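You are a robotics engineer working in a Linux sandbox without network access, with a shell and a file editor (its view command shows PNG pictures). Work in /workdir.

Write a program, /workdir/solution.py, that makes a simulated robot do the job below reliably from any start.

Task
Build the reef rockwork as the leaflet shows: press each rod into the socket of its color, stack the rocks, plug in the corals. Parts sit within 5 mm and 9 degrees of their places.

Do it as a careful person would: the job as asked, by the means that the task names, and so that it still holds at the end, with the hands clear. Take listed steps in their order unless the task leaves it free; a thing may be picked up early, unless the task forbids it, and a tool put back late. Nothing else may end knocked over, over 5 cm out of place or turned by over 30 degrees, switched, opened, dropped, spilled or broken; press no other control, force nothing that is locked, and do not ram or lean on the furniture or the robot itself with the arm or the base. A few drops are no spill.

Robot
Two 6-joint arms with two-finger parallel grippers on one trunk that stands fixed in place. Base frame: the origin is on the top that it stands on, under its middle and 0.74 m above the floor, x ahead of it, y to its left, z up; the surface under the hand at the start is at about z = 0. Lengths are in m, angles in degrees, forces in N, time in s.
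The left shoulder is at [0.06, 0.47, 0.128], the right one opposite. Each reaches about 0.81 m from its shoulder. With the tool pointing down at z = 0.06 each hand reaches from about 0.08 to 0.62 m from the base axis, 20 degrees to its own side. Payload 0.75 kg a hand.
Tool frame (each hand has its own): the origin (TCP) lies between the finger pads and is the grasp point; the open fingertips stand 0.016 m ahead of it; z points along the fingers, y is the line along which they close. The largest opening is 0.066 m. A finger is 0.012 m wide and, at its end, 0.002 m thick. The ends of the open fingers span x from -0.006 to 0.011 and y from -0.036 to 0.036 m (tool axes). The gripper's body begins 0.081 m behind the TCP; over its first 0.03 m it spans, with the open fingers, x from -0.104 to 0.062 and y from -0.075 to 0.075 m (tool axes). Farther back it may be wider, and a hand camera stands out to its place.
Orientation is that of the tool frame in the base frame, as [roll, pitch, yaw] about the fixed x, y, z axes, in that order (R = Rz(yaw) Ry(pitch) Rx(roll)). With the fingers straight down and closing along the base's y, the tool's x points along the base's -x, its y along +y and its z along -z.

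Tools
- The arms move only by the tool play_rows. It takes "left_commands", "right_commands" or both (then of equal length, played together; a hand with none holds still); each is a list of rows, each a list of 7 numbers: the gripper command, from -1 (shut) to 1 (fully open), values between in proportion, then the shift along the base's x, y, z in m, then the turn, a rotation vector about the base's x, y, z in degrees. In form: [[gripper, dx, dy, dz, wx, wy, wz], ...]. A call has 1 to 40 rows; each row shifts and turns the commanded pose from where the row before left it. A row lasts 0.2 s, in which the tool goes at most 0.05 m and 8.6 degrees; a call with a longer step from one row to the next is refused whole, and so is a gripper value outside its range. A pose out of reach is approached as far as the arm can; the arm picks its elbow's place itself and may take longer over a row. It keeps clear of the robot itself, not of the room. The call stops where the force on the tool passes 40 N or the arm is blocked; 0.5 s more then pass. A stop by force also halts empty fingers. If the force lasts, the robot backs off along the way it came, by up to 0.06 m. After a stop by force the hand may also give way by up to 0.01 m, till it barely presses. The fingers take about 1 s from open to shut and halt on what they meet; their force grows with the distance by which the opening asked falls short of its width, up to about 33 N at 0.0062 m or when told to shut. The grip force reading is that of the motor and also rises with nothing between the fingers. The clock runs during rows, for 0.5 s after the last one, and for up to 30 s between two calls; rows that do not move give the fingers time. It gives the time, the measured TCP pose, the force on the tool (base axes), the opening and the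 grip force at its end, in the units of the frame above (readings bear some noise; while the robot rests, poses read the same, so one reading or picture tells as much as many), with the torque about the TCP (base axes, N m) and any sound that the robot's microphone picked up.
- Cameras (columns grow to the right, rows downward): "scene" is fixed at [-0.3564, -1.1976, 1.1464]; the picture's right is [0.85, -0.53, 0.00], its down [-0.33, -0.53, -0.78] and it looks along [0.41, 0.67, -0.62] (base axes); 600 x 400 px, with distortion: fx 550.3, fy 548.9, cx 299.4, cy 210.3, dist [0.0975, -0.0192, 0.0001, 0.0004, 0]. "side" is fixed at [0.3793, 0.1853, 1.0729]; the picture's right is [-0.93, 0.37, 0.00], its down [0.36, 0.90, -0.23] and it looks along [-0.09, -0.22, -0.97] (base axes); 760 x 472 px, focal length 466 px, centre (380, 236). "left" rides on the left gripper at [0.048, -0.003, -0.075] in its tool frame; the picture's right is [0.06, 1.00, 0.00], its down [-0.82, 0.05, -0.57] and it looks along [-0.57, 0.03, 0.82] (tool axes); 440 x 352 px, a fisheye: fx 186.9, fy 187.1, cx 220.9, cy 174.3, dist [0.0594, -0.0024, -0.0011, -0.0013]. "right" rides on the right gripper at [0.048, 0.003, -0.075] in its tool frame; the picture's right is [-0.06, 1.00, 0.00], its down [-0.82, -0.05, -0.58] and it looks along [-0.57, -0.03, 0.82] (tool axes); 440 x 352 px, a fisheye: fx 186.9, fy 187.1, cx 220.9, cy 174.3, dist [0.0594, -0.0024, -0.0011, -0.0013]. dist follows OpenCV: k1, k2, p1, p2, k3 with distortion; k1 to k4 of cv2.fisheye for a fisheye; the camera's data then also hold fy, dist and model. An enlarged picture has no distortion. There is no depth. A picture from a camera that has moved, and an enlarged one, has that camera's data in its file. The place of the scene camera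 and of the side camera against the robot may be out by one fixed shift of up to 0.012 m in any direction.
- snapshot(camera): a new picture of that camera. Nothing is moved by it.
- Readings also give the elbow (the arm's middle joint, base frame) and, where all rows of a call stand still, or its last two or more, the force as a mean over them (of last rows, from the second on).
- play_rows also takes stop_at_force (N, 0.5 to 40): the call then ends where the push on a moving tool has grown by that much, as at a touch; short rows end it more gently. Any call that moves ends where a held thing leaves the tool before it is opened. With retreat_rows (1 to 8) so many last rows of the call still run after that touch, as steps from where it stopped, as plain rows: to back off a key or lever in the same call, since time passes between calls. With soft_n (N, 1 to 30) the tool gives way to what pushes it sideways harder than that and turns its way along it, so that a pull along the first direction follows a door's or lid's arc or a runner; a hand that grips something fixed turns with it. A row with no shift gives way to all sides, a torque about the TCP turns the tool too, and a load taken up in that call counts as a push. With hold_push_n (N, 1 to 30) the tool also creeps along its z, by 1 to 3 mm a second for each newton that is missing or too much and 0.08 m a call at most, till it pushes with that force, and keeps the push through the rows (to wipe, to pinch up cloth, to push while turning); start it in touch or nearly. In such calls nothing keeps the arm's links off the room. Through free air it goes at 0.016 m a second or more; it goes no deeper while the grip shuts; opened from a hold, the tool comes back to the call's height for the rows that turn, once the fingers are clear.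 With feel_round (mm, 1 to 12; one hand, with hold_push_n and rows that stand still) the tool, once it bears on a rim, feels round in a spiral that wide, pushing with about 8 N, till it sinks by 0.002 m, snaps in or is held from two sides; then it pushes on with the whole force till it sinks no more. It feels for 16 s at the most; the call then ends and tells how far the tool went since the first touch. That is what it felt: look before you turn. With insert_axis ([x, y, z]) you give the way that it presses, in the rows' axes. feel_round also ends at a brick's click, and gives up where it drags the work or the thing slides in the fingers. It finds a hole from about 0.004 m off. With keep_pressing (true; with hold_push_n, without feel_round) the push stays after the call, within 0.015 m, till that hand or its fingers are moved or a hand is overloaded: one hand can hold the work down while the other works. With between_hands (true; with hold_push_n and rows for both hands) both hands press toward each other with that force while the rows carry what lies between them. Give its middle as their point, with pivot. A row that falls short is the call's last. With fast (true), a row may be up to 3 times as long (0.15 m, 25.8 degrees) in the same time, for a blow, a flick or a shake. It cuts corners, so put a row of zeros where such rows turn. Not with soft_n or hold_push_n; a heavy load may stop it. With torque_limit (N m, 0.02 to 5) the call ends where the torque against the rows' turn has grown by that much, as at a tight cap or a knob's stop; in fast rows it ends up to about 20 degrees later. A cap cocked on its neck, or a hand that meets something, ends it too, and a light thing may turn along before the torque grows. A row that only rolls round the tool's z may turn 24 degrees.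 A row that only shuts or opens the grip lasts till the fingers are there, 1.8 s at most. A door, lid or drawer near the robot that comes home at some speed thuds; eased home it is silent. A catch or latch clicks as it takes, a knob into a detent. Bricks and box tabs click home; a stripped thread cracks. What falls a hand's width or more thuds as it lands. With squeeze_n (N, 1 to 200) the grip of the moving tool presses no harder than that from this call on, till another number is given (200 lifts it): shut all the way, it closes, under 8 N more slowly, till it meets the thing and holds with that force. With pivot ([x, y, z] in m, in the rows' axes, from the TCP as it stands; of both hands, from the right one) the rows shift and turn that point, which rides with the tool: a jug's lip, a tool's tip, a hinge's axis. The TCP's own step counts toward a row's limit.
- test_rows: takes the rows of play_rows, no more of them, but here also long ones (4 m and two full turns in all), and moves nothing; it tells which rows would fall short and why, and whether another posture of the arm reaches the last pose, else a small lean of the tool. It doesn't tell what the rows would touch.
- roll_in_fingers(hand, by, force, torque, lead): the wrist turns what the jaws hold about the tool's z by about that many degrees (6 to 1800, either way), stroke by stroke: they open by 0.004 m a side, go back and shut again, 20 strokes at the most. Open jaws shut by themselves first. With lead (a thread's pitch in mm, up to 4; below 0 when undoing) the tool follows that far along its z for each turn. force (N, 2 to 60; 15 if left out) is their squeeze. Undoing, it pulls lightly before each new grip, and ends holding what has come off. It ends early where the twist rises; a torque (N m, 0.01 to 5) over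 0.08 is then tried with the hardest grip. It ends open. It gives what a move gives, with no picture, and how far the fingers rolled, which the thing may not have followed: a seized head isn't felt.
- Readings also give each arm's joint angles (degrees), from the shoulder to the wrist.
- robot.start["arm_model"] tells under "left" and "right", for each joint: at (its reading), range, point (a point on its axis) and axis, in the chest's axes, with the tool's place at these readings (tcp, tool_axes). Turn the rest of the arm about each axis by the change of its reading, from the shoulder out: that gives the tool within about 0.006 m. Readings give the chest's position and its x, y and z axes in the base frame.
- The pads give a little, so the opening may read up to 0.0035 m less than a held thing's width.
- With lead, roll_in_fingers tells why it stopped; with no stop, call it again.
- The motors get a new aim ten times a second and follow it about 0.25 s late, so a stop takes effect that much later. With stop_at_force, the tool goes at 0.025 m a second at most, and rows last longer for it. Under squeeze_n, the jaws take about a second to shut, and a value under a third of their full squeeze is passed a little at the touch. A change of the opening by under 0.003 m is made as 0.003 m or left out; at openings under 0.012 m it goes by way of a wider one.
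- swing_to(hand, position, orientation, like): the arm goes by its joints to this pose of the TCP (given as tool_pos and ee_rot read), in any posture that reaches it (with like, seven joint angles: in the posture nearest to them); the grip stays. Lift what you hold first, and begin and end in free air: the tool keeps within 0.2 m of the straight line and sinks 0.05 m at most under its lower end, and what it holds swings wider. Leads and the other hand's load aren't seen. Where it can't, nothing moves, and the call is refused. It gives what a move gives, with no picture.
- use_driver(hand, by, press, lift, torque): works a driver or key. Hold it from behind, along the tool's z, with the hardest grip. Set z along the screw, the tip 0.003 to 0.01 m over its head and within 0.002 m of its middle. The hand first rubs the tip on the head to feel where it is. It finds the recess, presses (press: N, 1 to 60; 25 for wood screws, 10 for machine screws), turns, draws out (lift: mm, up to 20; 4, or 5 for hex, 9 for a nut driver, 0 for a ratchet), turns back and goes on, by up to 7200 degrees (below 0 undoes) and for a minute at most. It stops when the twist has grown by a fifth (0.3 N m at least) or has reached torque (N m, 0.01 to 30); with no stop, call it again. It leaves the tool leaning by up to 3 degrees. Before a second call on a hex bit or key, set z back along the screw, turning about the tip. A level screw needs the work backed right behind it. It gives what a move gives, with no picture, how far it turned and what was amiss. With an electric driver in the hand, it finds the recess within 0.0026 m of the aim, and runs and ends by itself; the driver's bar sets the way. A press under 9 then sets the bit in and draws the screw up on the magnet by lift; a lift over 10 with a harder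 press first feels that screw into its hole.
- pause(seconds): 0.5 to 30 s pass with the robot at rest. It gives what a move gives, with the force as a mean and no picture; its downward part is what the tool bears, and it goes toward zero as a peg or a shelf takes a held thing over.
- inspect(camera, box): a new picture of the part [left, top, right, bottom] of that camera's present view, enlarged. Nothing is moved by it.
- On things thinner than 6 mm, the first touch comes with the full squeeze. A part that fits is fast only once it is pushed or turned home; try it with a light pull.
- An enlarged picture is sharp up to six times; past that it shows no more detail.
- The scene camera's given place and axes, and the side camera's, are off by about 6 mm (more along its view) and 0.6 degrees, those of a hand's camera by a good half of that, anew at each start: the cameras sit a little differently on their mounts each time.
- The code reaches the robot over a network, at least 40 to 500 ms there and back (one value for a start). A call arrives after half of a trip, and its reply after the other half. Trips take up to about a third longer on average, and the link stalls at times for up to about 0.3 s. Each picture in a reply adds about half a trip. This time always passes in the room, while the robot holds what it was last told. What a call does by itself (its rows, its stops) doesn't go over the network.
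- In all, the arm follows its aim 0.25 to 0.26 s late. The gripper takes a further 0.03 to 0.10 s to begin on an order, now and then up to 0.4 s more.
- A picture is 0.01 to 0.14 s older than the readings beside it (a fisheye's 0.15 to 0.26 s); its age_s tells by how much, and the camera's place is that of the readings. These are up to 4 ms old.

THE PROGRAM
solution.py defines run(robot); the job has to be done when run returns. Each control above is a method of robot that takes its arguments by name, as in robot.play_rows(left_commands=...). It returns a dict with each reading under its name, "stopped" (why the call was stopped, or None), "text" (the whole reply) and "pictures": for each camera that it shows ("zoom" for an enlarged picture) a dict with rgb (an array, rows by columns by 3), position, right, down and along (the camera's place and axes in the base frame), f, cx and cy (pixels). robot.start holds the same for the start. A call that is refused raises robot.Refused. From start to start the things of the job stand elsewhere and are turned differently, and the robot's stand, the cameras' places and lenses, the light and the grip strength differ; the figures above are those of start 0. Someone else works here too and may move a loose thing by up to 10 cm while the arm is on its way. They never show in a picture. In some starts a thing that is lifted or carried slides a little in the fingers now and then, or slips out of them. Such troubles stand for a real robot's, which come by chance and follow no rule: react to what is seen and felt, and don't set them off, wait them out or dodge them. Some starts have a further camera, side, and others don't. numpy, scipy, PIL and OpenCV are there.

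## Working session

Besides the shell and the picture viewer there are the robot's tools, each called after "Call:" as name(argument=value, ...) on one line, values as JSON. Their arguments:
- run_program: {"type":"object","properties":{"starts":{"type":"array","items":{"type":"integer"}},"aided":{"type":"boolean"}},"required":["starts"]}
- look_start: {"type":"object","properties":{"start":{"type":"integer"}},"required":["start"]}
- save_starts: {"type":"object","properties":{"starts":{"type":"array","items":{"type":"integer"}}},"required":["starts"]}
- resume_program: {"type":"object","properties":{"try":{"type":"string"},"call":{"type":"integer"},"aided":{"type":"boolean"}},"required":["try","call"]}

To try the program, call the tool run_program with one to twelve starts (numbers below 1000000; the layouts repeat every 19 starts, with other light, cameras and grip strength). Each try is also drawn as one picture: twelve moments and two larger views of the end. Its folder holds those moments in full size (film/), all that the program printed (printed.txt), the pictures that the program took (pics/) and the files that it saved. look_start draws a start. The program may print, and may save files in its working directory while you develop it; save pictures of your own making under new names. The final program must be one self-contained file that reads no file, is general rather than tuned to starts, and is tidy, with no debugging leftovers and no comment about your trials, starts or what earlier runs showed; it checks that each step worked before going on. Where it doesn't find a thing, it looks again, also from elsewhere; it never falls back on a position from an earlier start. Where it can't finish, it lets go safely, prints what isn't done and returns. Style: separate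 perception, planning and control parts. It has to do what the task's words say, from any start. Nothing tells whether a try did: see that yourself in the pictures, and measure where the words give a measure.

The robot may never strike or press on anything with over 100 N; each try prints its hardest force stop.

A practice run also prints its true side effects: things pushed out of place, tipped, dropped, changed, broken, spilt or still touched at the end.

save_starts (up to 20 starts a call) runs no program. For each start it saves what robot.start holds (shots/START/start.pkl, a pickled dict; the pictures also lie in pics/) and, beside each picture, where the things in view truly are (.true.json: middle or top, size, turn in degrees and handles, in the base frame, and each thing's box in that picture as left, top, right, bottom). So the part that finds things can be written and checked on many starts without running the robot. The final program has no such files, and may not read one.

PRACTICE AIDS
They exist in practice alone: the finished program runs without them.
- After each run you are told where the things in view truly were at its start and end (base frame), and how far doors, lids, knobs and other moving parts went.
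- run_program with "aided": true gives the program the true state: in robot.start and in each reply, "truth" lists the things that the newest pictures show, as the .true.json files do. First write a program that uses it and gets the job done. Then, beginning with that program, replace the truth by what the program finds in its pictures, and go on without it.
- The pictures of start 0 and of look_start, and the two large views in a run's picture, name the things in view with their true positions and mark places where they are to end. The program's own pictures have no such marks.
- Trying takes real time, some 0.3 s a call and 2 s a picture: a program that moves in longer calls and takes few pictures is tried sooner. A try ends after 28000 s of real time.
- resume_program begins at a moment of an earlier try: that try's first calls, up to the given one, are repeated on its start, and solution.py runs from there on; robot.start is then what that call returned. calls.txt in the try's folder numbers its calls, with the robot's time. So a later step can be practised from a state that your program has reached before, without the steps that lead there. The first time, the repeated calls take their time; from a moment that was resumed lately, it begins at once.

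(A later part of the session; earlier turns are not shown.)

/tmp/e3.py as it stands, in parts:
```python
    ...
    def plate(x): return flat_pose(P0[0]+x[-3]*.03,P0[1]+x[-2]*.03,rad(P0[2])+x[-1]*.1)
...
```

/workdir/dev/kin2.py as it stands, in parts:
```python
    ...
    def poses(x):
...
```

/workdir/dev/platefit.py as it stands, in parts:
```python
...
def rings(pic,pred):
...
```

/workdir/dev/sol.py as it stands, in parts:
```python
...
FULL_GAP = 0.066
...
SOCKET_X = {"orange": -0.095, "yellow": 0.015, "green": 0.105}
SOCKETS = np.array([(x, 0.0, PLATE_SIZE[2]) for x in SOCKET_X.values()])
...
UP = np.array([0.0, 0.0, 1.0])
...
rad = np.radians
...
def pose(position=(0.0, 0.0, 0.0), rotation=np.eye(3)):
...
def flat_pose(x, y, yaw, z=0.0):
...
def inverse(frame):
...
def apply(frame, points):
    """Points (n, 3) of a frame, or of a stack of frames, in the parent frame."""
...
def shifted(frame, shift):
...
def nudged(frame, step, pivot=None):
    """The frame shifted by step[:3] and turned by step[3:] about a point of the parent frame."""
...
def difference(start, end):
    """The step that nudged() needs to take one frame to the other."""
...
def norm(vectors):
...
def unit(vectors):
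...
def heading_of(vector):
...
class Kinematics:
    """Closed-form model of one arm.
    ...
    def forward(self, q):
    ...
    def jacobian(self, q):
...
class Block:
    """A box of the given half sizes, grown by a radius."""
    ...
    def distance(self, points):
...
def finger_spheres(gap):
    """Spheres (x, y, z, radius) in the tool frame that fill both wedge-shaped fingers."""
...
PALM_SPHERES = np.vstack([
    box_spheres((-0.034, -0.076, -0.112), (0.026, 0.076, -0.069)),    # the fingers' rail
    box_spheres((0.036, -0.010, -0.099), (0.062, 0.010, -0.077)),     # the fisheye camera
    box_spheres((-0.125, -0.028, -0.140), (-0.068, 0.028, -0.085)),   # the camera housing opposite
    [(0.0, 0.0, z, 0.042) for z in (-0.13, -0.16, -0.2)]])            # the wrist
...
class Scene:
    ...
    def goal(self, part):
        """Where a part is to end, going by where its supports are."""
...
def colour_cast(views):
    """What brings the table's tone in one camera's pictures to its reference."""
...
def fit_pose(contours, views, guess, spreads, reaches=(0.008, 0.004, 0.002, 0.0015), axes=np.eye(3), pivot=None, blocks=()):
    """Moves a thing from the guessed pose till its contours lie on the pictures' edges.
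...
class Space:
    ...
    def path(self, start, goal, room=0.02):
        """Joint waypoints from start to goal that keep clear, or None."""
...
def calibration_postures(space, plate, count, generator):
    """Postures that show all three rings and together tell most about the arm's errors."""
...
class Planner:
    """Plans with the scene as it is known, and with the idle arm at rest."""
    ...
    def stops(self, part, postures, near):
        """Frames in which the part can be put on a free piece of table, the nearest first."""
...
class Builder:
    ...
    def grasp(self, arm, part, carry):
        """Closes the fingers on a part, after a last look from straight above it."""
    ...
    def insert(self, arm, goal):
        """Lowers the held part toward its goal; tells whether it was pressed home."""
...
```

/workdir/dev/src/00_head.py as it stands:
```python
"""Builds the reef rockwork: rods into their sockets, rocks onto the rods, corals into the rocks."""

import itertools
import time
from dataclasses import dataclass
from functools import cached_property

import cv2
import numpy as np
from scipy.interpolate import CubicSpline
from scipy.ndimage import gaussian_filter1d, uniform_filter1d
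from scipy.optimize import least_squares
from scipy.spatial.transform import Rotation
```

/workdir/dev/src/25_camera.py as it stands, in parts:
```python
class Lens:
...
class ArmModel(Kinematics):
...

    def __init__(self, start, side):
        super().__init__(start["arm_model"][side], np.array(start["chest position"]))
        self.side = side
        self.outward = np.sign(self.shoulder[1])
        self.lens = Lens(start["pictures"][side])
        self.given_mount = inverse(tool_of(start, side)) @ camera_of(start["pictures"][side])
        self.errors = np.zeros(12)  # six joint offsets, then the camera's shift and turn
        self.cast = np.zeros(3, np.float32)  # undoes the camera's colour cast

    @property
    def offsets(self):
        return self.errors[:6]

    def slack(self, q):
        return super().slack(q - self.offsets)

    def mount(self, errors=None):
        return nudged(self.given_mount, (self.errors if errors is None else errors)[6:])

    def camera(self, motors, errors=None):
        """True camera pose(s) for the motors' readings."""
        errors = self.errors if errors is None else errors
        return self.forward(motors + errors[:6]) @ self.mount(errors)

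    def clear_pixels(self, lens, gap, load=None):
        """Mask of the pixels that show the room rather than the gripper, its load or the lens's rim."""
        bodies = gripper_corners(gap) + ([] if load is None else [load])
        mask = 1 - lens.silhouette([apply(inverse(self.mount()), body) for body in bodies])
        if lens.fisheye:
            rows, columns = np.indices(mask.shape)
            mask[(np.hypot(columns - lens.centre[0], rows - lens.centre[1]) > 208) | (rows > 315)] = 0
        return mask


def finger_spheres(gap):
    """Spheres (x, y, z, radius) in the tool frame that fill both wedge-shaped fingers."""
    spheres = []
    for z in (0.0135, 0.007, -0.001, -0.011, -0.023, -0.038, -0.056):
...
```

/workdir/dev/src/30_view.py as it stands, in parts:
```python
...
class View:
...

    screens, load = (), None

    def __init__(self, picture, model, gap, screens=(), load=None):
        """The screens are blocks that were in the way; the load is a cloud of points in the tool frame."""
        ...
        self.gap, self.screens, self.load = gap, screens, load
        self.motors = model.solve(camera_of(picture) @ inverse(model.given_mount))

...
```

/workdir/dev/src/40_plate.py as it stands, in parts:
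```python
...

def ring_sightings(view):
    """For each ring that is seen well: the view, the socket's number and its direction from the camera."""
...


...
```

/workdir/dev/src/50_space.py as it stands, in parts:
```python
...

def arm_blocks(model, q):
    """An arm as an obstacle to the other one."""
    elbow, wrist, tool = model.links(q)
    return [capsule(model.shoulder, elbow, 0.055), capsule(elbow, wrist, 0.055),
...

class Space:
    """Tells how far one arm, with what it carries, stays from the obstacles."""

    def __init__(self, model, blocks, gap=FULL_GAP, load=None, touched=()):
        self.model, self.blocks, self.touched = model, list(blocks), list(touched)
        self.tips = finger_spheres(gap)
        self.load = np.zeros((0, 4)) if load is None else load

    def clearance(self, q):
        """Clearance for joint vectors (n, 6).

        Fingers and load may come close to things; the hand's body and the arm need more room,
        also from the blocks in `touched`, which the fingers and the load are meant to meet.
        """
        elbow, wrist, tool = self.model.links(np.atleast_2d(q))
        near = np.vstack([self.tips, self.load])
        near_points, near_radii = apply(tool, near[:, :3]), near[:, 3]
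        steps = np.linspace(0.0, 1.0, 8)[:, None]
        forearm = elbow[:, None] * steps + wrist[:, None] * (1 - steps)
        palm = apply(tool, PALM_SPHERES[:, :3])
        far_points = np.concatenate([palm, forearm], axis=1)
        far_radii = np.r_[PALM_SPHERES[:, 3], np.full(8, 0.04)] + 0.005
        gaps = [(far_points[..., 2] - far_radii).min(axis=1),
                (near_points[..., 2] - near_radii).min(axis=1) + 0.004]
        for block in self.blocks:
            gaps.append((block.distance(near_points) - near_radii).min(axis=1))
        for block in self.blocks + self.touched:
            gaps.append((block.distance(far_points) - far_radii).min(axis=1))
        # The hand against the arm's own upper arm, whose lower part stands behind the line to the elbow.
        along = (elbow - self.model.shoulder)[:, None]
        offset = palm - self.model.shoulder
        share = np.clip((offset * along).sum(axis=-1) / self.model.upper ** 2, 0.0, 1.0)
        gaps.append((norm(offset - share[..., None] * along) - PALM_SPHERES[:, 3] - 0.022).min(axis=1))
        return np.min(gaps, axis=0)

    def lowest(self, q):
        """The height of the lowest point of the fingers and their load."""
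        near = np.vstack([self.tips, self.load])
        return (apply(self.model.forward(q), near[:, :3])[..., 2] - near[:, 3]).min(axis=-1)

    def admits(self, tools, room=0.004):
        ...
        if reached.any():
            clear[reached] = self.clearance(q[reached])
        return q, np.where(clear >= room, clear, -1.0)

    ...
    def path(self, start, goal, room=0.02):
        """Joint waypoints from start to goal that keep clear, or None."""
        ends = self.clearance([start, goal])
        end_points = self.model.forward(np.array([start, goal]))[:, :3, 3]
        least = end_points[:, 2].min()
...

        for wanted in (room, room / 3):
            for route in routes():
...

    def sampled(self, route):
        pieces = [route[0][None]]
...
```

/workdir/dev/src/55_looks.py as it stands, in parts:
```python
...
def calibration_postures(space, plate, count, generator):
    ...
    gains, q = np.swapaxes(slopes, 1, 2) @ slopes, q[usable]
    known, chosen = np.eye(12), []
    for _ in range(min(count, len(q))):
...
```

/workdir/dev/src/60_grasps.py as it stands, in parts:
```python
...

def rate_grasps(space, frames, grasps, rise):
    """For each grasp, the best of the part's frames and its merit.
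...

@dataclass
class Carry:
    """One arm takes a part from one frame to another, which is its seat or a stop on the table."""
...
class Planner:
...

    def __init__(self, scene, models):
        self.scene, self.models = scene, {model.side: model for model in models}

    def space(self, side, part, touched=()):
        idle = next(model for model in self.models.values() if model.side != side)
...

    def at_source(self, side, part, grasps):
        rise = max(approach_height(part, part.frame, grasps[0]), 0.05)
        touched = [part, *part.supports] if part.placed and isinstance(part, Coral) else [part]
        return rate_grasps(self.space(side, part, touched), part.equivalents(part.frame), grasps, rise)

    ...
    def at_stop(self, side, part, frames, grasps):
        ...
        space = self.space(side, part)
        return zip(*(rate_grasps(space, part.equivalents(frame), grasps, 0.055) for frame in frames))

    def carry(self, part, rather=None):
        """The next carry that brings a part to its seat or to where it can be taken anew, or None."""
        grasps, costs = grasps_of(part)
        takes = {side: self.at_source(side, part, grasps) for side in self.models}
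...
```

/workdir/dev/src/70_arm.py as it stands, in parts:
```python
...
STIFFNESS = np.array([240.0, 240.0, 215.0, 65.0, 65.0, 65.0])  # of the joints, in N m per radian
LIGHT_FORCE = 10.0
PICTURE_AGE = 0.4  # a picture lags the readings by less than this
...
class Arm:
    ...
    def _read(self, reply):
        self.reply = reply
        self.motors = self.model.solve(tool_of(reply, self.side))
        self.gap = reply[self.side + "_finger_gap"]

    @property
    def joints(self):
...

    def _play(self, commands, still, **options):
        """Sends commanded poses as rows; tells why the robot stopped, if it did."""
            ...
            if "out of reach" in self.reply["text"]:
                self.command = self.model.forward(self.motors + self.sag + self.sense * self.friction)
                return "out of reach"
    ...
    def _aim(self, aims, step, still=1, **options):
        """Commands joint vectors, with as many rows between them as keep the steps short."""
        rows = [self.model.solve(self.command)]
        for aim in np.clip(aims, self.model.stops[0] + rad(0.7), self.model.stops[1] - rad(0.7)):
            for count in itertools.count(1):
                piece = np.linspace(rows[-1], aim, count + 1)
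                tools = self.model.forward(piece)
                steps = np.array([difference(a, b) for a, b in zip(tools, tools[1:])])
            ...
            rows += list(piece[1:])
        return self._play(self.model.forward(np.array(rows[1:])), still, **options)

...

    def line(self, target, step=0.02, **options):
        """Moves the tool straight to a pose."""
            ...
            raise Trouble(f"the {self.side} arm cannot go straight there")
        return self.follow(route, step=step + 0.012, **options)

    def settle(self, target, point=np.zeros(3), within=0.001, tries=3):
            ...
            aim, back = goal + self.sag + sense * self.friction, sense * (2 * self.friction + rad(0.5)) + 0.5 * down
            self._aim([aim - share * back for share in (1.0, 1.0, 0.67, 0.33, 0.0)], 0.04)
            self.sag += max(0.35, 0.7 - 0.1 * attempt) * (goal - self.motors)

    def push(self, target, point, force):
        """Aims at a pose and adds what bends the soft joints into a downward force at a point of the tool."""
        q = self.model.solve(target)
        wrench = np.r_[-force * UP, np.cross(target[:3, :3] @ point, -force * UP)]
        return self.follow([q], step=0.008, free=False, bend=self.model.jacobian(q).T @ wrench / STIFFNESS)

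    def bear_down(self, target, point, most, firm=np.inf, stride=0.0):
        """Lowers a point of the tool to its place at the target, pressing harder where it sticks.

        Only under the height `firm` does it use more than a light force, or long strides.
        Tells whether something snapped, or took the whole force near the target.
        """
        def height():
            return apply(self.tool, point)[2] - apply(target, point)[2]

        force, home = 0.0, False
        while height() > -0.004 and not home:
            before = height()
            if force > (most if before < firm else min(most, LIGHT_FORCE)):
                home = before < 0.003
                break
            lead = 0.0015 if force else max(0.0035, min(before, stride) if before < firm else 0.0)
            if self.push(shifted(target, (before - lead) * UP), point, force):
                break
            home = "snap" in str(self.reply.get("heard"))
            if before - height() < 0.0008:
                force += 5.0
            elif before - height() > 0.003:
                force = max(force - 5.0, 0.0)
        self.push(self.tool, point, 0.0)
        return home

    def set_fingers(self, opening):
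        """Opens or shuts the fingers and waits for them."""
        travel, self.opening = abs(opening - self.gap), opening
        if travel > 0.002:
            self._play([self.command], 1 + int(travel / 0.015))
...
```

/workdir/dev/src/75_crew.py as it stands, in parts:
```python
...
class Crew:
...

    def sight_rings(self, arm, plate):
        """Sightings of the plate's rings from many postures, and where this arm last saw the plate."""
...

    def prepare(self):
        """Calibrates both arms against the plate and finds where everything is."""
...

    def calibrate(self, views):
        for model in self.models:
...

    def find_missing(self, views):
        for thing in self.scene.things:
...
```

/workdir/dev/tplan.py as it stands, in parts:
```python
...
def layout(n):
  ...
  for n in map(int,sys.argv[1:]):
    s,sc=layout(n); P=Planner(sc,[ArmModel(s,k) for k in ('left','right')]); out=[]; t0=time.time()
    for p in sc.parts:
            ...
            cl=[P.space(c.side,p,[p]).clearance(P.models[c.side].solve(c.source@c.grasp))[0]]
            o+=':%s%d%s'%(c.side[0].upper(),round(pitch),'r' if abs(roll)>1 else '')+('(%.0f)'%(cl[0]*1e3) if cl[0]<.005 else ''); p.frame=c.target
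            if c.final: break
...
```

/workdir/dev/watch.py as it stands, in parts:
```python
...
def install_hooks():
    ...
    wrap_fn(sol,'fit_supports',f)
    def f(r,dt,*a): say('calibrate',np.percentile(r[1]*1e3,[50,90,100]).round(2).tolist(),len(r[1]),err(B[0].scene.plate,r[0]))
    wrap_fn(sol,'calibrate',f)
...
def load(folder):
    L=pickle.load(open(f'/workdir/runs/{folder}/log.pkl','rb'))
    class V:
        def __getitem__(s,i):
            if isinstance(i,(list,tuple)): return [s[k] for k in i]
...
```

```bash
cd /workdir
python3 - <<'E'
import re
p='/workdir/dev/src/25_camera.py'; s=open(p).read()
old=s[s.index('    def __init__(self, start, side):\n        super().__init__(start["arm_model"]'):s.index('    def clear_pixels')]
new='''    def __init__(self, start, side):
        super().__init__(start["arm_model"][side], np.array(start["chest position"]))
        self.given = copy.copy(self)  # the arm as the robot reckons with it
        self.given.__class__ = Kinematics
        self.side = side
        self.outward = np.sign(self.shoulder[1])
        self.lens = Lens(start["pictures"][side])
        self.given_mount = inverse(tool_of(start, side)) @ camera_of(start["pictures"][side])
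        self.errors = np.zeros(17)  # six joint offsets, the camera's shift and turn, the base's shift and tilt
        self.cast = np.zeros(3, np.float32)  # undoes the camera's colour cast

    @property
    def offsets(self):
        return self.errors[:6]

    def mount(self, errors=None):
        return nudged(self.given_mount, (self.errors if errors is None else errors)[6:12])

    def base(self, errors=None):
        return nudged(pose(), np.r_[(self.errors if errors is None else errors)[12:], 0.0], self.shoulder)

    def links(self, q):
        base, (elbow, wrist, tool) = self.base(), self.given.links(q)
        return apply(base, elbow), apply(base, wrist), base @ tool

    def solve(self, tool):
        return self.given.solve(inverse(self.base()) @ tool)

    def slack(self, q):
        return self.given.slack(q - self.offsets)

    def camera(self, motors, errors=None):
        """True camera pose(s) for the motors' readings."""
        errors = self.errors if errors is None else errors
        return self.base(errors) @ self.given.forward(motors + errors[:6]) @ self.mount(errors)

'''
new=new.replace('''        self.given = copy.copy(self)  # the arm as the robot reckons with it
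        self.given.__class__ = Kinematics
''','''        self.given = Kinematics(start["arm_model"][side], np.array(start["chest position"]))  # as the robot reckons
''')
s=s.replace(old,new); open(p,'w').write(s)

p='/workdir/dev/src/30_view.py'; s=open(p).read()
s=s.replace("self.motors = model.solve(camera_of(picture)","self.motors = model.given.solve(camera_of(picture)")
s=s.replace('''    screens, load = (), None

''','')
open(p,'w').write(s)

p='/workdir/dev/src/40_plate.py'; s=open(p).read()
old=s[s.index('def ring_sightings'):]
new='''def ring_sightings(view, rings):
    """For each ring that is seen well near its expected place: the view, its number and its direction."""
    sightings = []
    for index, colour in enumerate(SOCKET_X if rings is not None else ()):
        if view.shows(view.project(rings[None, None, index])).all():
            fit = fit_pose(ring_contours(colour), [view], pose(rings[index]), (0.01, 0.01, 0.01, 0, 0, 0), (0.004, 0.004, 0.002))
            if fit.agreement > 0.7 and fit.seen > 0.7:
                sightings.append((view, index, unit(apply(inverse(view.camera), fit.frame[:3, 3]))))
    return sightings


ERROR_SPREADS = np.r_[rad([1.0, 1.0, 1.0, 3.0, 3.0, 4.0]), 0.003, 0.003, 0.004, rad([0.35] * 3), 0.003, 0.003, 0.0015, rad([0.2] * 2)]


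def calibrate(models, sightings, plate):
    """Finds both arms' errors and the plate's pose; returns that and each sighting's miss, in its spreads."""
    groups = []
    for model in models:
        views, indices, rays = zip(*(sighting for sighting in sightings if sighting[0].model is model))
        spreads = np.array([max(0.0004, 0.45 * view.grain(plate[:3, 3])) for view in views])
        groups.append((np.array([view.motors for view in views]), np.array(indices), np.array(rays), spreads))

    def misses(state):
        sockets, result = apply(flat_pose(*state[-3:]), SOCKETS), []
        for model, errors, (motors, indices, rays, spreads) in zip(models, np.split(state[:-3], 2), groups):
            cameras = model.camera(motors, errors)
            local = np.einsum("nji,nj->ni", cameras[:, :3, :3], sockets[indices] - cameras[:, :3, 3])
            result.append(np.cross(local, rays) / spreads[:, None])
        return np.vstack(result)

    state = np.r_[models[0].errors, models[1].errors, plate[:2, 3], heading_of(plate[:3, 0])]
    state = least_squares(lambda x: np.r_[misses(x).ravel(), x[:-3] / np.tile(ERROR_SPREADS, 2)],
                          state, loss="soft_l1", x_scale="jac").x
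    models[0].errors, models[1].errors = np.split(state[:-3], 2)
    return flat_pose(*state[-3:]), norm(misses(state))
'''
s=s.replace(old,new); open(p,'w').write(s)

p='/workdir/dev/src/55_looks.py'; s=open(p).read()
s=s.replace("known, chosen = np.eye(12), []","known, chosen = np.eye(len(ERROR_SPREADS)), []")
open(p,'w').write(s)
E
sed -n 1,40p dev/build.py
```

```text
import glob,sys
src='\n\n'.join(open(f).read() for f in sorted(glob.glob('/workdir/dev/src/*.py')))
open('/workdir/dev/sol.py','w').write(src)
if len(sys.argv)>1: open('/workdir/solution.py','w').write(src)
```

```bash
cd /workdir && python3 - <<'E'
p='/workdir/dev/src/40_plate.py'; s=open(p).read()
s+='''

def calibrate_on_views(models, views, plate):
    """Calibrates on the views that show all three rings, then on every ring in sight.

    Returns the plate's pose, or None if the views are too few or disagree. The last view is
    to be the first arm's again: it tells whether the plate has stayed in its place.
    """
    for expected in (find_rings, lambda view: apply(plate, SOCKETS)):
        sightings = [sighting for view in views for sighting in ring_sightings(view, expected(view))]
        if min(sum(view.model is model for view, _, _ in sightings) for model in models) < 15:
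            return None
        plate, misses = calibrate(models, sightings, plate)
    last = [miss for miss, (view, _, _) in zip(misses, sightings) if view is views[-1]]
    return plate if np.percentile(misses, 85) < 3 and min(last, default=np.inf) < 3 else None
'''
open(p,'w').write(s)

p='/workdir/dev/src/75_crew.py'; s=open(p).read()
old=s[s.index('    def sight_rings'):s.index('    def prepare')]
new='''    def view_rings(self, arm, plate, postures):
        """Enlarged views of the plate's rings, and where this arm last saw the plate."""
        views = []
        for posture in postures:
            self.travel(arm, posture)
            views.append(self.look(arm, apply(plate, SOCKETS), 28))
            rings = find_rings(self.look(arm)) if find_rings(views[-1]) is None else None
            if rings is not None:
                plate = plate_through(rings)
                views[-1] = self.look(arm, rings, 20)
        return views, plate

'''
s=s.replace(old,new)
old=s[s.index('    def calibrate(self, views)'):s.index('    def find_missing')]
new='''    def calibrate(self, survey):
        """Looks at the plate's rings from many postures; tells whether that has calibrated the arms."""
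        for model in self.models:
            model.cast = colour_cast([view for view in survey if view.model is model])
        seen = [(view.model, rings) for view in survey for rings in [find_rings(view)] if rings is not None]
        if not seen:
            return False
        views = []
        for side in self.arms:
            arm = self.take_turn(side)
            plate = plate_through(np.median([rings for model, rings in seen if model is arm.model] or [seen[-1][1]], axis=0))
            found, plate = self.view_rings(arm, plate, calibration_postures(self.space(arm), plate, 10, self.generator))
            views += found
        for view in views:
            rings = find_rings(view) if view.model is not arm.model else None
            if rings is not None:
                again = self.view_rings(self.take_turn(view.model.side), plate_through(rings), [view.motors + view.model.offsets])[0]
                self.scene.plate.frame = calibrate_on_views(self.models, survey + views + again, plate)
                break
        for arm in self.arms.values():
            if self.scene.plate.frame is None:
                arm.model.errors = np.zeros_like(arm.model.errors)
            arm.aimed = arm.tool
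        return self.scene.plate.frame is not None

'''
s=s.replace(old,new); open(p,'w').write(s)

p='/workdir/dev/src/70_arm.py'; s=open(p).read()
s=s.replace("self.motors = self.model.solve(tool_of(reply, self.side))","self.motors = self.model.given.solve(tool_of(reply, self.side))")
s=s.replace("self.command = self.model.forward(self.motors + self.sag + self.sense * self.friction)","self.command = self.model.given.forward(self.motors + self.sag + self.sense * self.friction)")
s=s.replace("rows = [self.model.solve(self.command)]","given = self.model.given\n        rows = [given.solve(self.command)]")
s=s.replace("np.clip(aims, self.model.stops[0] + rad(0.7), self.model.stops[1] - rad(0.7))","np.clip(aims, given.stops[0] + rad(0.7), given.stops[1] - rad(0.7))")
s=s.replace("tools = self.model.forward(piece)","tools = given.forward(piece)")
s=s.replace("return self._play(self.model.forward(np.array(rows[1:])), still, **options)","return self._play(given.forward(np.array(rows[1:])), still, **options)")
open(p,'w').write(s)

p='/workdir/dev/watch.py'; s=open(p).read()
s=s.replace('''    class V:
''','''    for m in {id(v.model):v.model for v in L['views']}.values():
        if not hasattr(m,'given'):
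            m.given=Kinematics.__new__(Kinematics); m.given.__dict__.update({k:getattr(m,k) for k in ('shoulder','upper','fore','hand','stops','low','high')}); m.errors=np.r_[m.errors,np.zeros(5)]
    class V:
''')
s=s.replace("np.percentile(r[1]*1e3,[50,90,100]).round(2).tolist(),len(r[1]),err(B[0].scene.plate,r[0]))","np.percentile(r[1],[50,85,100]).round(2).tolist(),len(r[1]),err(B[0].scene.plate,r[0]),*[np.round(m.errors/ERROR_SPREADS,1) for m in a[0]])")
open(p,'w').write(s)
E
python3 dev/build.py; cat > /tmp/k1.py <<'E'
import sys; sys.path.insert(0,'/workdir/dev')
from watch import *
for f in sys.argv[1:]:
    L=load(f); r0=[r for r in L['fits'] if r['kind']=='locate'][0]; views=[L['V'][v.id] for v in L['views'] if v.n<=r0['n']]
    M={v.model.side:v.model for v in views}; models=[M['left'],M['right']]
    for m in models: m.errors=np.zeros(17)
    views.append(copy.copy([v for v in views if v.model.side=='left' and not v.lens.fisheye and find_rings(v) is not None][0]))
    t=time.time(); c0=sol.calibrate
    def c(*a):
        r=c0(*a); print(len(r[1]),np.percentile(r[1],[50,85,100]),end=' | '); return r
    sol.calibrate=c
    P=sol.calibrate_on_views(models,views,r0['scene'][0][0]); sol.calibrate=c0
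    print(f,None if P is None else (P[:2,3]-r0['truth']['rock base plate']['centre'][:2])*1e3,'%.1fs'%(time.time()-t))
    for m in models: print('   ',m.errors/ERROR_SPREADS)
    pickle.dump(({s:m.errors for s,m in M.items()},P),open(f'/workdir/dev/data/cal_{f}.pkl','wb'))
E
python3 /tmp/k1.py 022_start19 022_start334 023_start1009 023_start1013 023_start1022 023_start1024
```

```text
70 [0.3 0.5 0.7] | 77 [0.2 0.5 0.8] | 022_start19 [ 3.6 -1.1] 3.6s
    [-0.2 -0.1  0.1  0.2 -0.4  0.8  1.6 -0.2 -1.1 -0.   1.4  0.1  0.  -0.2 -0.8  0.4  0.4]
    [ 0.3  0.2 -0.4 -0.5 -0.1  1.3  0.5 -0.7  0.1 -0.1 -0.1  0.1 -0.   0.2 -0.2 -0.3  0.1]
74 [0.5 0.8 1.6] | 79 [0.4 0.8 1.3] | 022_start334 [-4.8  2.9] 3.5s
    [ 1.1  0.5  0.2 -0.5  0.8 -0.9  0.8  0.7 -0.7  0.1 -0.2 -0.1  0.1  0.3 -0.  -0.6 -0.1]
    [-0.1  0.2  0.1  0.8 -0.2  0.5  0.7  0.4 -1.6 -0.8 -1.2  0.  -0.1 -0.3  0.9  0.3 -0.4]
63 [0.6 1.  2.9] | 81 [0.6 1.  3.7] | 023_start1009 [1.2 1.4] 3.5s
    [ 2.  -0.4 -0.  -1.2  0.8  0.5  0.7  0.1 -0.6  0.2 -0.2  0.   0.1  0.8 -0.7 -0.4  0.3]
    [-0.2  0.2 -0.5  1.1 -0.5 -0.3  0.1 -0.  -1.8  0.4  0.1 -0.  -0.1 -0.8 -0.4 -0.1  0.1]
68 [0.3 0.6 1. ] | 77 [0.3 0.6 1. ] | 023_start1013 [-2.6 -0.7] 3.2s
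    [-1.  -0.2  0.   0.7  0.   0.2  1.1  0.4 -0.6 -0.6 -0.  -0.  -0.2 -0.3 -0.8  1.   1.5]
    [-0.3  0.2  0.2 -0.1  0.6  0.  -0.6  0.2  0.4 -0.2  0.2 -0.   0.2  0.3  0.1 -0.1 -0.9]
75 [0.4 0.7 1. ] | 80 [0.4 0.6 1. ] | 023_start1022 [ 2.9 -0.9] 3.4s
    [ 1.   0.1 -0.2 -0.8 -0.  -0.4  2.3 -0.2 -2.2 -0.2 -1.3 -0.   0.2  0.4 -0.8 -0.3 -0. ]
    [ 0.4 -0.3 -0.2 -0.2 -0.6 -0.4  1.3 -0.2 -0.4  0.5  0.  -0.  -0.2 -0.4 -0.4 -0.2  0.2]
60 [0.5 1.4 3.6] | 86 [0.4 1.  3.7] | 023_start1024 [ 3.2 -2. ] 3.7s
    [ 1.  -0.4  0.  -1.5 -0.5 -0.8 -0.   1.1  1.4 -0.8  0.3 -0.1  0.   1.  -1.1 -0.5  0.7]
    [-0.9 -0.   0.3  0.6 -0.1 -0.1 -0.7  0.8  1.2 -1.  -0.7 -0.1 -0.  -1.   0.5  0.3 -0.1]
```

```bash
cd /workdir && python3 - <<'E'
p='/workdir/dev/src/40_plate.py'; s=open(p).read()
old=s[s.index('def calibrate_on_views'):]
new='''def calibrate_on_views(models, views, survey, plate):
    """Calibrates on the views that show all three rings, then on every ring in sight, also in the survey.

    Returns the plate's pose, or None if the views are too few or disagree. The last view is
    to be the first arm's again: it tells whether the plate has stayed in its place.
    """
    for pictures, expected, least in ((views, find_rings, 9), (survey + views, lambda _: apply(plate, SOCKETS), 20)):
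        sightings = [sighting for view in pictures for sighting in ring_sightings(view, expected(view))]
        if min(sum(view.model is model for view, _, _ in sightings) for model in models) < least:
            return None
        plate, misses = calibrate(models, sightings, plate)
    last = [miss for miss, (view, _, _) in zip(misses, sightings) if view is views[-1]]
    return plate if np.percentile(misses, 85) < 3 and min(last, default=np.inf) < 3 else None
'''
s=s.replace(old,new); open(p,'w').write(s)
p='/workdir/dev/src/75_crew.py'; s=open(p).read()
s=s.replace("calibrate_on_views(self.models, survey + views + again, plate)","calibrate_on_views(self.models, views + again, survey, plate)")
open(p,'w').write(s)
s=open('/tmp/k1.py').read().replace("calibrate_on_views(models,views,","calibrate_on_views(models,views[12:],views[:12],"); open('/tmp/k1.py','w').write(s)

p='/workdir/dev/src/50_space.py'; s=open(p).read()
old=s[s.index('class Space:'):s.index('    def lowest')]
new='''class Space:
    """Tells how far one arm, with what it carries, stays from the obstacles."""

    def __init__(self, model, blocks, gap=FULL_GAP, load=None, touched=()):
        self.model, self.blocks, self.touched = model, list(blocks), list(touched)
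        self.hand = np.vstack([finger_spheres(gap), PALM_SPHERES + (0, 0, 0, 0.005)])
        self.near = np.vstack([finger_spheres(gap)] + ([] if load is None else [load]))

    def clearance(self, q):
        """Clearance for joint vectors (n, 6).

        Fingers and load may come close to things; the hand's body and the arm need more room,
        also from the blocks in `touched`, which the fingers and the load are meant to meet.
        """
        elbow, wrist, tool = self.model.links(np.atleast_2d(q))
        near_points, near_radii = apply(tool, self.near[:, :3]), self.near[:, 3]
        steps = np.linspace(0.0, 1.0, 8)[:, None]
        forearm = elbow[:, None] * steps + wrist[:, None] * (1 - steps)
        far_points = np.concatenate([apply(tool, PALM_SPHERES[:, :3]), forearm], axis=1)
        far_radii = np.r_[PALM_SPHERES[:, 3], np.full(8, 0.04)] + 0.005
        gaps = [(far_points[..., 2] - far_radii).min(axis=1),
                (near_points[..., 2] - near_radii).min(axis=1) + 0.004,
                self.own_clearance(elbow, tool) + OWN_LEEWAY]
        for block in self.blocks:
            gaps.append((block.distance(near_points) - near_radii).min(axis=1))
        for block in self.blocks + self.touched:
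            gaps.append((block.distance(far_points) - far_radii).min(axis=1))
        return np.min(gaps, axis=0)

    def own_clearance(self, elbow, tool):
        """How far the hand is from the zones round its own pedestal and upper arm that the robot keeps it out of."""
        shoulder, points = self.model.shoulder, apply(tool, self.hand[:, :3])
        dome = Block(pose(shoulder * (1, 1, 0) - (0.025, 0.006 * self.model.outward, 0.0)), (0.051, 0.022, 0.014), 0.101)
        along, offset = (elbow - shoulder)[:, None], points - shoulder
        share = np.clip((offset * along).sum(axis=-1) / self.model.upper ** 2, 0.0, 1.0)
        distances = np.minimum(dome.distance(points), norm(offset - share[..., None] * along) - 0.052)
        return (distances - self.hand[:, 3]).min(axis=1)

'''
s=s.replace(old,new)
s=s.replace('''        near = np.vstack([self.tips, self.load])
        return (apply(self.model.forward(q), near[:, :3])[..., 2] - near[:, 3]).min(axis=-1)''','''        return (apply(self.model.forward(q), self.near[:, :3])[..., 2] - self.near[:, 3]).min(axis=-1)''')
s=s.replace('''

def arm_blocks''','''OWN_LEEWAY = 0.001


def arm_blocks''',1).replace("them\nOWN","them\nOWN")
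open(p,'w').write(s)
E
python3 dev/build.py; python3 /tmp/k1.py 023_start1009 023_start1024 022_start19 022_start334 023_start1013 023_start1022 | grep -v "^  "; cd dev; (python3 tplan.py 0 1 2 3 4 5 6 7 8 > /tmp/p1.txt & python3 tplan.py 9 10 11 12 13 14 15 16 17 18 > /tmp/p2.txt; wait); cat /tmp/p1.txt /tmp/p2.txt
```

```text
57 [0.6 1.1 2.9] | 81 [0.6 1.  3.7] | 023_start1009 [1.2 1.4] 3.2s
49 [0.7 1.3 3.4] | 87 [0.4 1.  3.7] | 023_start1024 [ 3.1 -2. ] 3.1s
62 [0.3 0.5 0.8] | 77 [0.2 0.5 0.8] | 022_start19 [ 3.7 -1.1] 2.8s
62 [0.5 0.9 1.7] | 77 [0.4 0.8 1.3] | 022_start334 [-4.7  2.9] 2.8s
63 [0.3 0.4 1. ] | 77 [0.3 0.6 1. ] | 023_start1013 [-2.5 -0.7] 2.7s
63 [0.5 0.7 1. ] | 81 [0.4 0.6 1. ] | 023_start1022 [ 2.9 -0.9] 2.8s
0 7 ora:L-20 yel:L-20 gre:L-20 whi:R-20 bei!!NONE pur:R-20 lon:L-10r pin:L-20r(2) gre:L0 tea:R-20 ora:R-20 gre:R-68
1 6 ora:L-20 yel:L-20 gre:L-10 whi:L-20r bei:R12 pur:R0 lon:L0 pin:L0 gre:L12 tea:R-45 ora:L-20 gre:R-10
2 7 ora:L-20 yel:L-20 gre:L-38 whi:R-20 bei!!NONE pur:R0 lon:L-10 pin:L0 gre:R-20 tea:R-20 ora!!NONE gre:R-30
3 7 ora:L-20 yel:L-20 gre:L-10 whi:R-20 bei:R0 pur!!NONE lon:L0 pin:L-20 gre:L-10 tea:R-20 ora:R-20 gre:R-20
4 8 ora:L-20 yel:R-20 gre:L-20 whi:R-20(5) bei:R0 pur:R0 lon:L0 pin:L0 gre:L-30 tea:R-20 ora:R-20 gre:R-20
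5 7 ora:L-20 yel:L-20 gre:L-20 whi:R-20 bei:R0 pur:R0 lon:L0 pin:L0 gre:L-30 tea:R20(2) ora:R-20 gre:R-20
6 9 ora:L-20 yel:L-20 gre:L-10 whi:L-10r bei:R25(1)[0.23,-0.02]:L0 pur:R0[0.23,-0.02]:L0 lon:L0 pin:L0 gre:L0 tea:R-30 ora:R-20 gre!!NONE
7 7 ora:L-20 yel:L-20 gre:L-10 whi:R25 bei:R-20 pur:R-30r lon:L0 pin:L0r gre:L0 tea:R-20 ora:L-20 gre:R-38
8 7 ora:L-20 yel:L-20 gre:L-10 whi:L-30 bei:R-10 pur:R0 lon:L0 pin:L0 gre:L0 tea:R-38 ora:R20 gre:R-20
9 7 ora:L-20 yel:L-20 gre:L-10 whi:R-20 bei:R0 pur:R0 lon:L-10 pin:L-40r gre:L0 tea:R-20 ora:R-20 gre:R-10
10 7 ora:L-20 yel:L-20 gre:L-10 whi:L-10r bei:R0 pur:R0 lon:L0 pin:L-20 gre:L-10 tea:R-38 ora:R-10 gre:L-20
11 7 ora:L-20 yel:L-20 gre:L-10 whi:L-20 bei:R-10 pur:R0 lon:L0 pin:L0 gre:L-10 tea:R-45 ora:R-20 gre:R-10
12 7 ora:L-20 yel:L-20 gre:L-20 whi:R-30 bei:R0 pur:R0 lon:L0 pin:L0 gre:L-10 tea:R-38 ora:R-20 gre:L-20
13 7 ora:L-20 yel:L-20 gre:L-20 whi:R-20 bei:L0 pur!!NONE lon:L0 pin:L0 gre:L-20 tea:R-30 ora:R-20 gre:R-20
14 8 ora:L-20 yel:L-20 gre:L-38 whi:L-20 bei:R0 pur!!NONE lon:L0 pin:L0 gre:R-10 tea:R0 ora:R-20 gre:R-20
15 8 ora:L-20 yel:L-20 gre:L-10 whi:R0[0.31,0.00]:L-20 bei:R0 pur:R0 lon:L0 pin:L0 gre:L0 tea:R-38 ora:L-20 gre:R-20
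16 11 ora:L-20 yel:L-20 gre:L-10 whi:L-20r bei:R0[0.23,-0.02]:L0 pur:R0[0.23,-0.02]:L0 lon:L0 pin:L0 gre:L0 tea!!NONE ora:L-20 gre:L-20
17 7 ora:L-20 yel:L-10 gre:L-10 whi:R12r bei:R-10 pur:R-30 lon:L0 pin:L0 gre:L0 tea:R-20 ora:L-20 gre:R-38
18 7 ora:L-20 yel:L-20 gre:L-10 whi:R-30 bei:R0 pur:R0 lon:L0 pin:L0 gre:L0 tea:R-30 ora:R-20 gre:R-20
```

```bash
cd /workdir && python3 - <<'E'
p='/workdir/dev/src/50_space.py'; s=open(p).read()
s=s.replace("OWN_LEEWAY = 0.001\n","")
s=s.replace('''                (near_points[..., 2] - near_radii).min(axis=1) + 0.004,
                self.own_clearance(elbow, tool) + OWN_LEEWAY]''','''                (near_points[..., 2] - near_radii).min(axis=1) + 0.004]''')
old=s[s.index('    def own_clearance'):s.index('    def lowest')]
new='''    def own_clearance(self, q):
        """Clearance from the zones round the arm's pedestal and upper arm in which the robot may refuse to go."""
        elbow, _, tool = self.model.given.links(np.atleast_2d(q) - self.model.offsets)
        shoulder, points = self.model.shoulder, apply(tool, self.hand[:, :3])
        dome = Block(pose(shoulder * (1, 1, 0) - (0.025, 0.006 * self.model.outward, 0.0)), (0.051, 0.022, 0.014), 0.101)
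        along, offset = (elbow - shoulder)[:, None], points - shoulder
        share = np.clip((offset * along).sum(axis=-1) / self.model.upper ** 2, 0.0, 1.0)
        distances = np.minimum(dome.distance(points), norm(offset - share[..., None] * along) - 0.052)
        return (distances - self.hand[:, 3]).min(axis=1)

'''
s=s.replace(old,new)
s=s.replace("            clear[reached] = self.clearance(q[reached])\n","            clear[reached] = np.minimum(self.clearance(q[reached]), self.own_clearance(q[reached]) + room - 0.005)\n")
old=s[s.index('        for wanted in (room, room / 3):'):s.index('    def sampled')]
new='''        def keeps(samples, measure, wanted):
            # Near a tight end the path only has to be about as clear as that end.
            away = norm(self.model.forward(samples)[:, None, :3, 3] - end_points)
            near_ends = measure([start, goal]) - 0.002 + 0.15 * np.maximum(away - 0.04, 0.0)
            return np.all(measure(samples) >= np.minimum(wanted, near_ends.min(axis=1)))

        for wanted in (room, room / 3):
            for route in routes():
                samples = self.sampled(route)
                if keeps(samples, self.clearance, wanted) and keeps(samples, self.own_clearance, wanted - room):
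                    return route
        return None

'''
s=s.replace(old,new)
s=s.replace("        ends = self.clearance([start, goal])\n","")
open(p,'w').write(s)

p='/workdir/dev/src/60_grasps.py'; s=open(p).read()
old=s[s.index('def rate_grasps'):s.index('@dataclass\nclass Carry')]
s=s.replace(old,'')
old=s[s.index('    def __init__(self, scene, models):'):s.index('    def space(self, side, part')]
new='''    def __init__(self, scene, models, accepts):
        """accepts(side, joints) tells whether the robot would go to a posture."""
        self.scene, self.models, self.accepts = scene, {model.side: model for model in models}, accepts
        self.shunned = {side: [] for side in self.models}  # postures that have failed, and how much that counts

'''
s=s.replace(old,new)
s=s.replace('''    def at_source(self, side, part, grasps):''','''    def rate_grasps(self, space, frames, grasps, rise):
        """For each grasp, the best of the part's frames and its merit.

        The hand must be able to go straight up from there by `rise`; where it cannot, the merit is -inf.
        """
        tools = (frames[None] @ grasps[:, None]).reshape(-1, 4, 4)
        postures = np.array([space.model.solve(shifted(tools, height * UP)) for height in np.linspace(0.0, rise, 4)])
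        slack = np.minimum(space.model.slack(postures).min(axis=0), rad(20))
        clear = np.where((slack > 0) & (np.ptp(postures, axis=0).max(axis=-1) < rad(60)), 0.015, -1.0)
        own = np.zeros(len(tools))
        for q in postures:
            live = clear > 0.001
            if live.any():
                clear[live] = np.minimum(clear[live], space.clearance(q[live]))
                own[live] = np.minimum(own[live], space.own_clearance(q[live]) - 0.004)
        merit = 2 * np.sqrt(np.abs(clear) / 0.015) + slack / rad(20) + own / 0.008 - np.abs(postures[0]) @ (0, 0, 0, 0.3, 0, 0.1)
        for q, weight in self.shunned[space.model.side]:
            merit[np.abs(postures[0] - q).max(axis=1) < rad(4)] -= weight
        merit = np.where((clear > 0.001) & (own > -0.05), merit, -np.inf).reshape(len(grasps), -1)
        return frames[merit.argmax(axis=1)], merit.max(axis=1)

    def at_source(self, side, part, grasps):''')
s=s.replace("return rate_grasps(","return self.rate_grasps(").replace("zip(*(rate_grasps(","zip(*(self.rate_grasps(")
s=s.replace('''    def carry(self, part, rather=None):
        """The next carry that brings a part to its seat or to where it can be taken anew, or None."""
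        grasps, costs''','''    def shun(self, carry, weight=0.7):
        for frame in (carry.source, carry.target):
            self.shunned[carry.side].append((self.models[carry.side].solve(frame @ carry.grasp), weight))

    def carry(self, part, rather=None):
        """The next carry that brings a part to its seat or to where it can be taken anew, or None."""
        for _ in range(30):
            carry = self.best_carry(part, rather)
            if carry is None:
                break
            space = self.space(carry.side, part)
            q = space.model.solve(carry.source @ carry.grasp)
            if space.own_clearance(q)[0] > 0.008 or self.accepts(carry.side, q):
                return carry
            self.shunned[carry.side].append((q, np.inf))
        return None

    def best_carry(self, part, rather):
        grasps, costs''')
open(p,'w').write(s)

p='/workdir/dev/src/70_arm.py'; s=open(p).read()
old=s[s.index('    def _play('):s.index('    def line(')]
new='''    def _rows(self, commands):
        """The rows that lead through commanded poses."""
        grip = float(np.clip(2 * self.opening / FULL_GAP - 1, -1.0, 1.0))
        steps = [difference(before, after) for before, after in zip([self.command, *commands], commands)]
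        return {self.side + "_commands": [[grip, *step[:3].tolist(), *np.degrees(step[3:]).tolist()] for step in steps]}

    def _play(self, commands, still):
        """Sends commanded poses; tells why the robot stopped, if it did."""
        commands = list(commands) + [commands[-1]] * still
        for first in range(0, len(commands), 40):
            batch = commands[first:first + 40]
            self._read(self.robot.play_rows(**self._rows(batch)))
            self.command = batch[-1]
            if self.reply["stopped"]:
                self.command = tool_of(self.reply, self.side)
                return self.reply["stopped"]
            if re.search(rf"out of reach.*\\b{len(batch)} \\(", self.reply["text"]):
                self.command = self.model.given.forward(self.motors + self.sag + self.sense * self.friction)
                return "out of reach"
        return None

    def _aim(self, aims, step):
        """Commands joint vectors, with as many rows between them as keep the steps short."""
        given = self.model.given
        rows = [given.solve(self.command)]
        for aim in np.clip(aims, given.stops[0] + rad(0.7), given.stops[1] - rad(0.7)):
            for count in itertools.count(1):
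                piece = np.linspace(rows[-1], aim, count + 1)
                tools = given.forward(piece)
                steps = np.array([difference(a, b) for a, b in zip(tools, tools[1:])])
                if norm(steps[:, :3]).max() <= step and norm(steps[:, 3:]).max() <= rad(7.5):
                    break
            rows += list(piece[1:])
        return self._play(given.forward(np.array(rows[1:])), 1)

    def accepts(self, q):
        """Whether the robot would take the arm to a posture, and a little farther down and toward its base."""
        given, aim = self.model.given, q - self.model.offsets + self.sag
        tools = given.forward(np.linspace(given.solve(self.command), aim, 16)[1:])
        beyond = shifted(tools[-1], -0.003 * (np.cos(q[0]), np.sin(q[0]), 1.0) * np.ones(3))
        text = self.robot.test_rows(**self._rows([*tools, beyond]))["text"]
        return not re.search(rf"fall short.*\\b{len(tools) + 1} \\(", text)

    def follow(self, route, step=0.03, free=True):
        """Passes through joint waypoints; `free` says that nothing is touched on the way."""
        friction, before, aims = self.friction, self.motors, []
        for waypoint in np.asarray(route) - self.model.offsets:
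            moves = np.abs(waypoint - self.mark) > rad(0.15)
            self.sense = np.where(moves, np.sign(waypoint - self.mark), self.sense)
            self.mark = np.where(moves, waypoint, self.mark)
            aims.append(waypoint + self.sag + self.sense * friction)
        stopped = self._aim(aims, step)
        self.aimed = self.model.forward(route[-1])
        if free and stopped and (stopped != "out of reach" or norm(self.tool[:3, 3] - self.aimed[:3, 3]) > 0.015):
            raise Trouble(f"the {self.side} arm was stopped: {stopped}")
        if free and not stopped:
            self.sag += np.where(np.abs(self.motors - before) > rad(3), 0.8, 0.4) * (waypoint - self.motors)
        return stopped

'''
new=new.replace("-0.003 * (np.cos(q[0]), np.sin(q[0]), 1.0) * np.ones(3)","-0.003 * np.array([np.cos(q[0]), np.sin(q[0]), 1.0])")
s=s.replace(old,new)
s=s.replace("def line(self, target, step=0.02, **options):","def line(self, target, step=0.02, free=True):").replace("return self.follow(route, step=step + 0.012, **options)","return self.follow(route, step + 0.012, free)")
s=s.replace('''            self._aim([aim - share * back for share in (1.0, 1.0, 0.67, 0.33, 0.0)], 0.04)
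''','''            if self._aim([aim - share * back for share in (1.0, 1.0, 0.67, 0.33, 0.0)], 0.04):
                break
''')
old=s[s.index('    def push('):s.index('    def set_fingers')]
new='''    def push(self, target, point, force):
        """Aims at a pose and adds what bends the soft joints into a downward force at a point of the tool."""
        q = self.model.solve(target)
        wrench = np.r_[-force * UP, np.cross(target[:3, :3] @ point, -force * UP)]
        self.aimed, self.mark = target, q - self.model.offsets
        self.sense = np.clip((self.mark - self.motors) / rad(0.15), -1.0, 1.0)
        bend = self.model.jacobian(q).T @ wrench / STIFFNESS
        return self._aim([self.mark + self.sag + self.sense * self.friction + bend], 0.008)

    def bear_down(self, target, point, most, firm=np.inf, stride=0.0, past=0.004):
        """Lowers a point of the tool to its place at the target, or so far past it, pressing harder where it sticks.

        Only under the height `firm` does it use more than a light force, or long strides.
        Tells whether something snapped, or took the whole force near the target.
        """
        def height():
            return apply(self.tool, point)[2] - apply(target, point)[2]

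        force, home, stopped = 0.0, False, None
        while height() > -past and not home and not stopped:
            before = height()
            lead = max(min(0.003, before + past + 0.001), min(before, stride) if before < firm and not force else 0.0)
            stopped = self.push(shifted(target, (before - lead) * UP), point, force)
            home = "snap" in str(self.reply.get("heard"))
            limit = most if height() < firm else min(most, LIGHT_FORCE)
            if before - height() > 0.003:
                force = max(force - 5.0, 0.0)
            elif before - height() < 0.0008:
                if self.pressing >= limit or force > limit + 8:
                    home = home or height() < 0.003
                    break
                force += np.clip(limit + 1 - self.pressing, 2.0, 5.0)
        self.push(self.tool, point, 0.0)
        return home

'''
s=s.replace(old,new)
s=s.replace("LIGHT_FORCE = 10.0","TOUCH_FORCE, LIGHT_FORCE = 5.0, 13.0")
s=s.replace('''        self.gap = reply[self.side + "_finger_gap"]
''','''        self.gap = reply[self.side + "_finger_gap"]
        self.pressing = reply[self.side + "_ft_force"][2]
''')
open(p,'w').write(s)
p='/workdir/dev/src/00_head.py'; s=open(p).read(); s=s.replace("import itertools\n","import itertools\nimport re\n"); open(p,'w').write(s)
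p='/workdir/dev/tplan.py'; s=open(p).read(); s=s.replace("for k in ('left','right')]); out","for k in ('left','right')],lambda *a:True); out")
s=s.replace("o+=':%s%d%s'","own=P.space(c.side,p).own_clearance(P.models[c.side].solve(c.source@c.grasp))[0]; pitch=-pitch\n            o+=('{%.0f}'%(own*1e3) if own<.008 else '')+':%s%d%s'"); open(p,'w').write(s)
E
python3 dev/build.py; cd dev; (python3 tplan.py 0 1 2 3 4 5 6 7 8 > /tmp/p1.txt & python3 tplan.py 9 10 11 12 13 14 15 16 17 18 > /tmp/p2.txt; wait); cat /tmp/p1.txt /tmp/p2.txt
```

```text
0 7 ora:L20 yel:L20 gre:L20 whi:R20 bei{-6}:R0 pur:R20 lon:L10r pin{-11}:L20 gre:L0 tea:R20 ora:R20 gre:R68
1 7 ora:L20 yel:L20 gre:L10 whi:L20r bei:R-12 pur:R0 lon:L0 pin:L0 gre:L-12 tea:R45 ora:L20 gre:R10
2 7 ora:L20 yel:L20 gre:L38 whi:R20 bei{-32}:R10(4) pur:R0 lon:L10 pin:L0 gre:R20 tea:R20 ora!!NONE gre:R30
3 7 ora:L20 yel:L20 gre:L10 whi:R20 bei:R0 pur{-17}:R20 lon:L0 pin:L20 gre:L10 tea:R20 ora:R10 gre:R20
4 7 ora:L20 yel:R20 gre:L20 whi{4}:R20 bei{4}:R0 pur:R0 lon:L0 pin:L0 gre:L30 tea:R20 ora:R20 gre:R20
5 7 ora:L20 yel:L20 gre:L20 whi:R20 bei:R0 pur:R0 lon:L0 pin:L0 gre:L30 tea{1}:R-20 ora:R20 gre:R20
6 10 ora:L20 yel:L20 gre:L10 whi:L10r bei{-1}:R-12[0.23,-0.02]:L0 pur:R0[0.23,-0.02]:L0 lon:L0 pin:L0 gre:L0 tea:R30 ora:R20 gre{-1}:R-20
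7 6 ora:L20 yel:L20 gre:L10 whi:R-25 bei{5}:R20 pur:R30r lon:L0 pin:L0r gre:L0 tea:R20 ora:L20 gre:R38
8 7 ora:L20 yel:L20 gre:L10 whi:L30 bei:R10 pur:R0 lon:L0 pin:L0 gre:L0 tea:R38 ora:R-20 gre:R20
9 8 ora:L20 yel:L20 gre:L10 whi:R20 bei:R0 pur:R0 lon:L10 pin:L40r gre:L0 tea:R20 ora:R20 gre:R10
10 8 ora:L20 yel:L20 gre:L10 whi:L10r bei:R0 pur:R0 lon:L0 pin:L20 gre:L10 tea:R38 ora:R10 gre:L20
11 7 ora:L20 yel:L20 gre:L10 whi:L20 bei:R10 pur:R0 lon:L0 pin:L0 gre:L10 tea:R45 ora:R20 gre:R10
12 7 ora:L20 yel:L20 gre:L20 whi:R30 bei:R0 pur:R0 lon:L0 pin:L0 gre:L10 tea:R38 ora:R20 gre:L20
13 7 ora:L20 yel:L20 gre:L20 whi:R20 bei:L0 pur{-5}:R10 lon:L0 pin:L0 gre:L20 tea:R30 ora:R20 gre:R20
14 7 ora:L20 yel:L20 gre:L38 whi:L20 bei:R0 pur{-6}:R0 lon:L0 pin:L0 gre:R10 tea{5}:R0 ora:R20 gre:R20
15 8 ora:L20 yel:L20 gre:L10 whi:R0[0.31,0.00]:L20 bei:R0 pur:R0 lon:L0 pin:L0 gre:L0 tea:R38 ora:L20 gre:R20
16 10 ora:L20 yel:L20 gre:L10 whi:L20r bei:R0[0.23,-0.02]:L0 pur:R0[0.23,-0.02]:L0 lon:L0 pin:L0 gre:L0 tea{-25}:R52 ora:L20 gre:L20
17 7 ora:L20 yel:L10 gre:L10 whi:R-12r bei:R10 pur:R30 lon:L0 pin:L0 gre:L0 tea:R20 ora:L20 gre:R38
18 7 ora:L20 yel:L20 gre:L10 whi:R30 bei:R0 pur:R0 lon:L0 pin:L0 gre:L0 tea:R30 ora:R20 gre:R20
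```

```bash
cd /workdir && cat > solution.py <<'E'
import sys,pickle; sys.path.insert(0,'/workdir/dev')
from tplan import *
def run(robot):
    arms={s:Arm(robot,s) for s in ('left','right')}
    for n,name in ((0,'beige'),(0,'pink'),(2,'beige'),(3,'purple'),(13,'purple'),(14,'purple'),(16,'teal'),(5,'teal'),(6,'green b'),(6,'beige')):
        s,sc=layout(n); log=[]
        def acc(side,q):
            r=arms[side].accepts(q); log.append('%s%.0f'%('Y' if r else 'n',P.space(side,p).own_clearance(q)[0]*1e3)); return r
        P=Planner(sc,[a.model for a in arms.values()],acc)
        for p in sc.parts:
            if p.name.startswith(name): break
            p.frame=sc.goal(p); p.placed=True
        for k in range(4):
            c=P.carry(p)
            if c is None: break
            q=P.models[c.side].solve(c.source@c.grasp); P.shunned[c.side].append((q,np.inf))
            log.append('[p%d r%d]'%(-np.degrees(np.arctan2(c.grasp[2,0],-c.grasp[2,2])),np.degrees(np.arcsin(c.grasp[2,1]))))
        print(n,name,*log)
E
```

```text
(no output)
```

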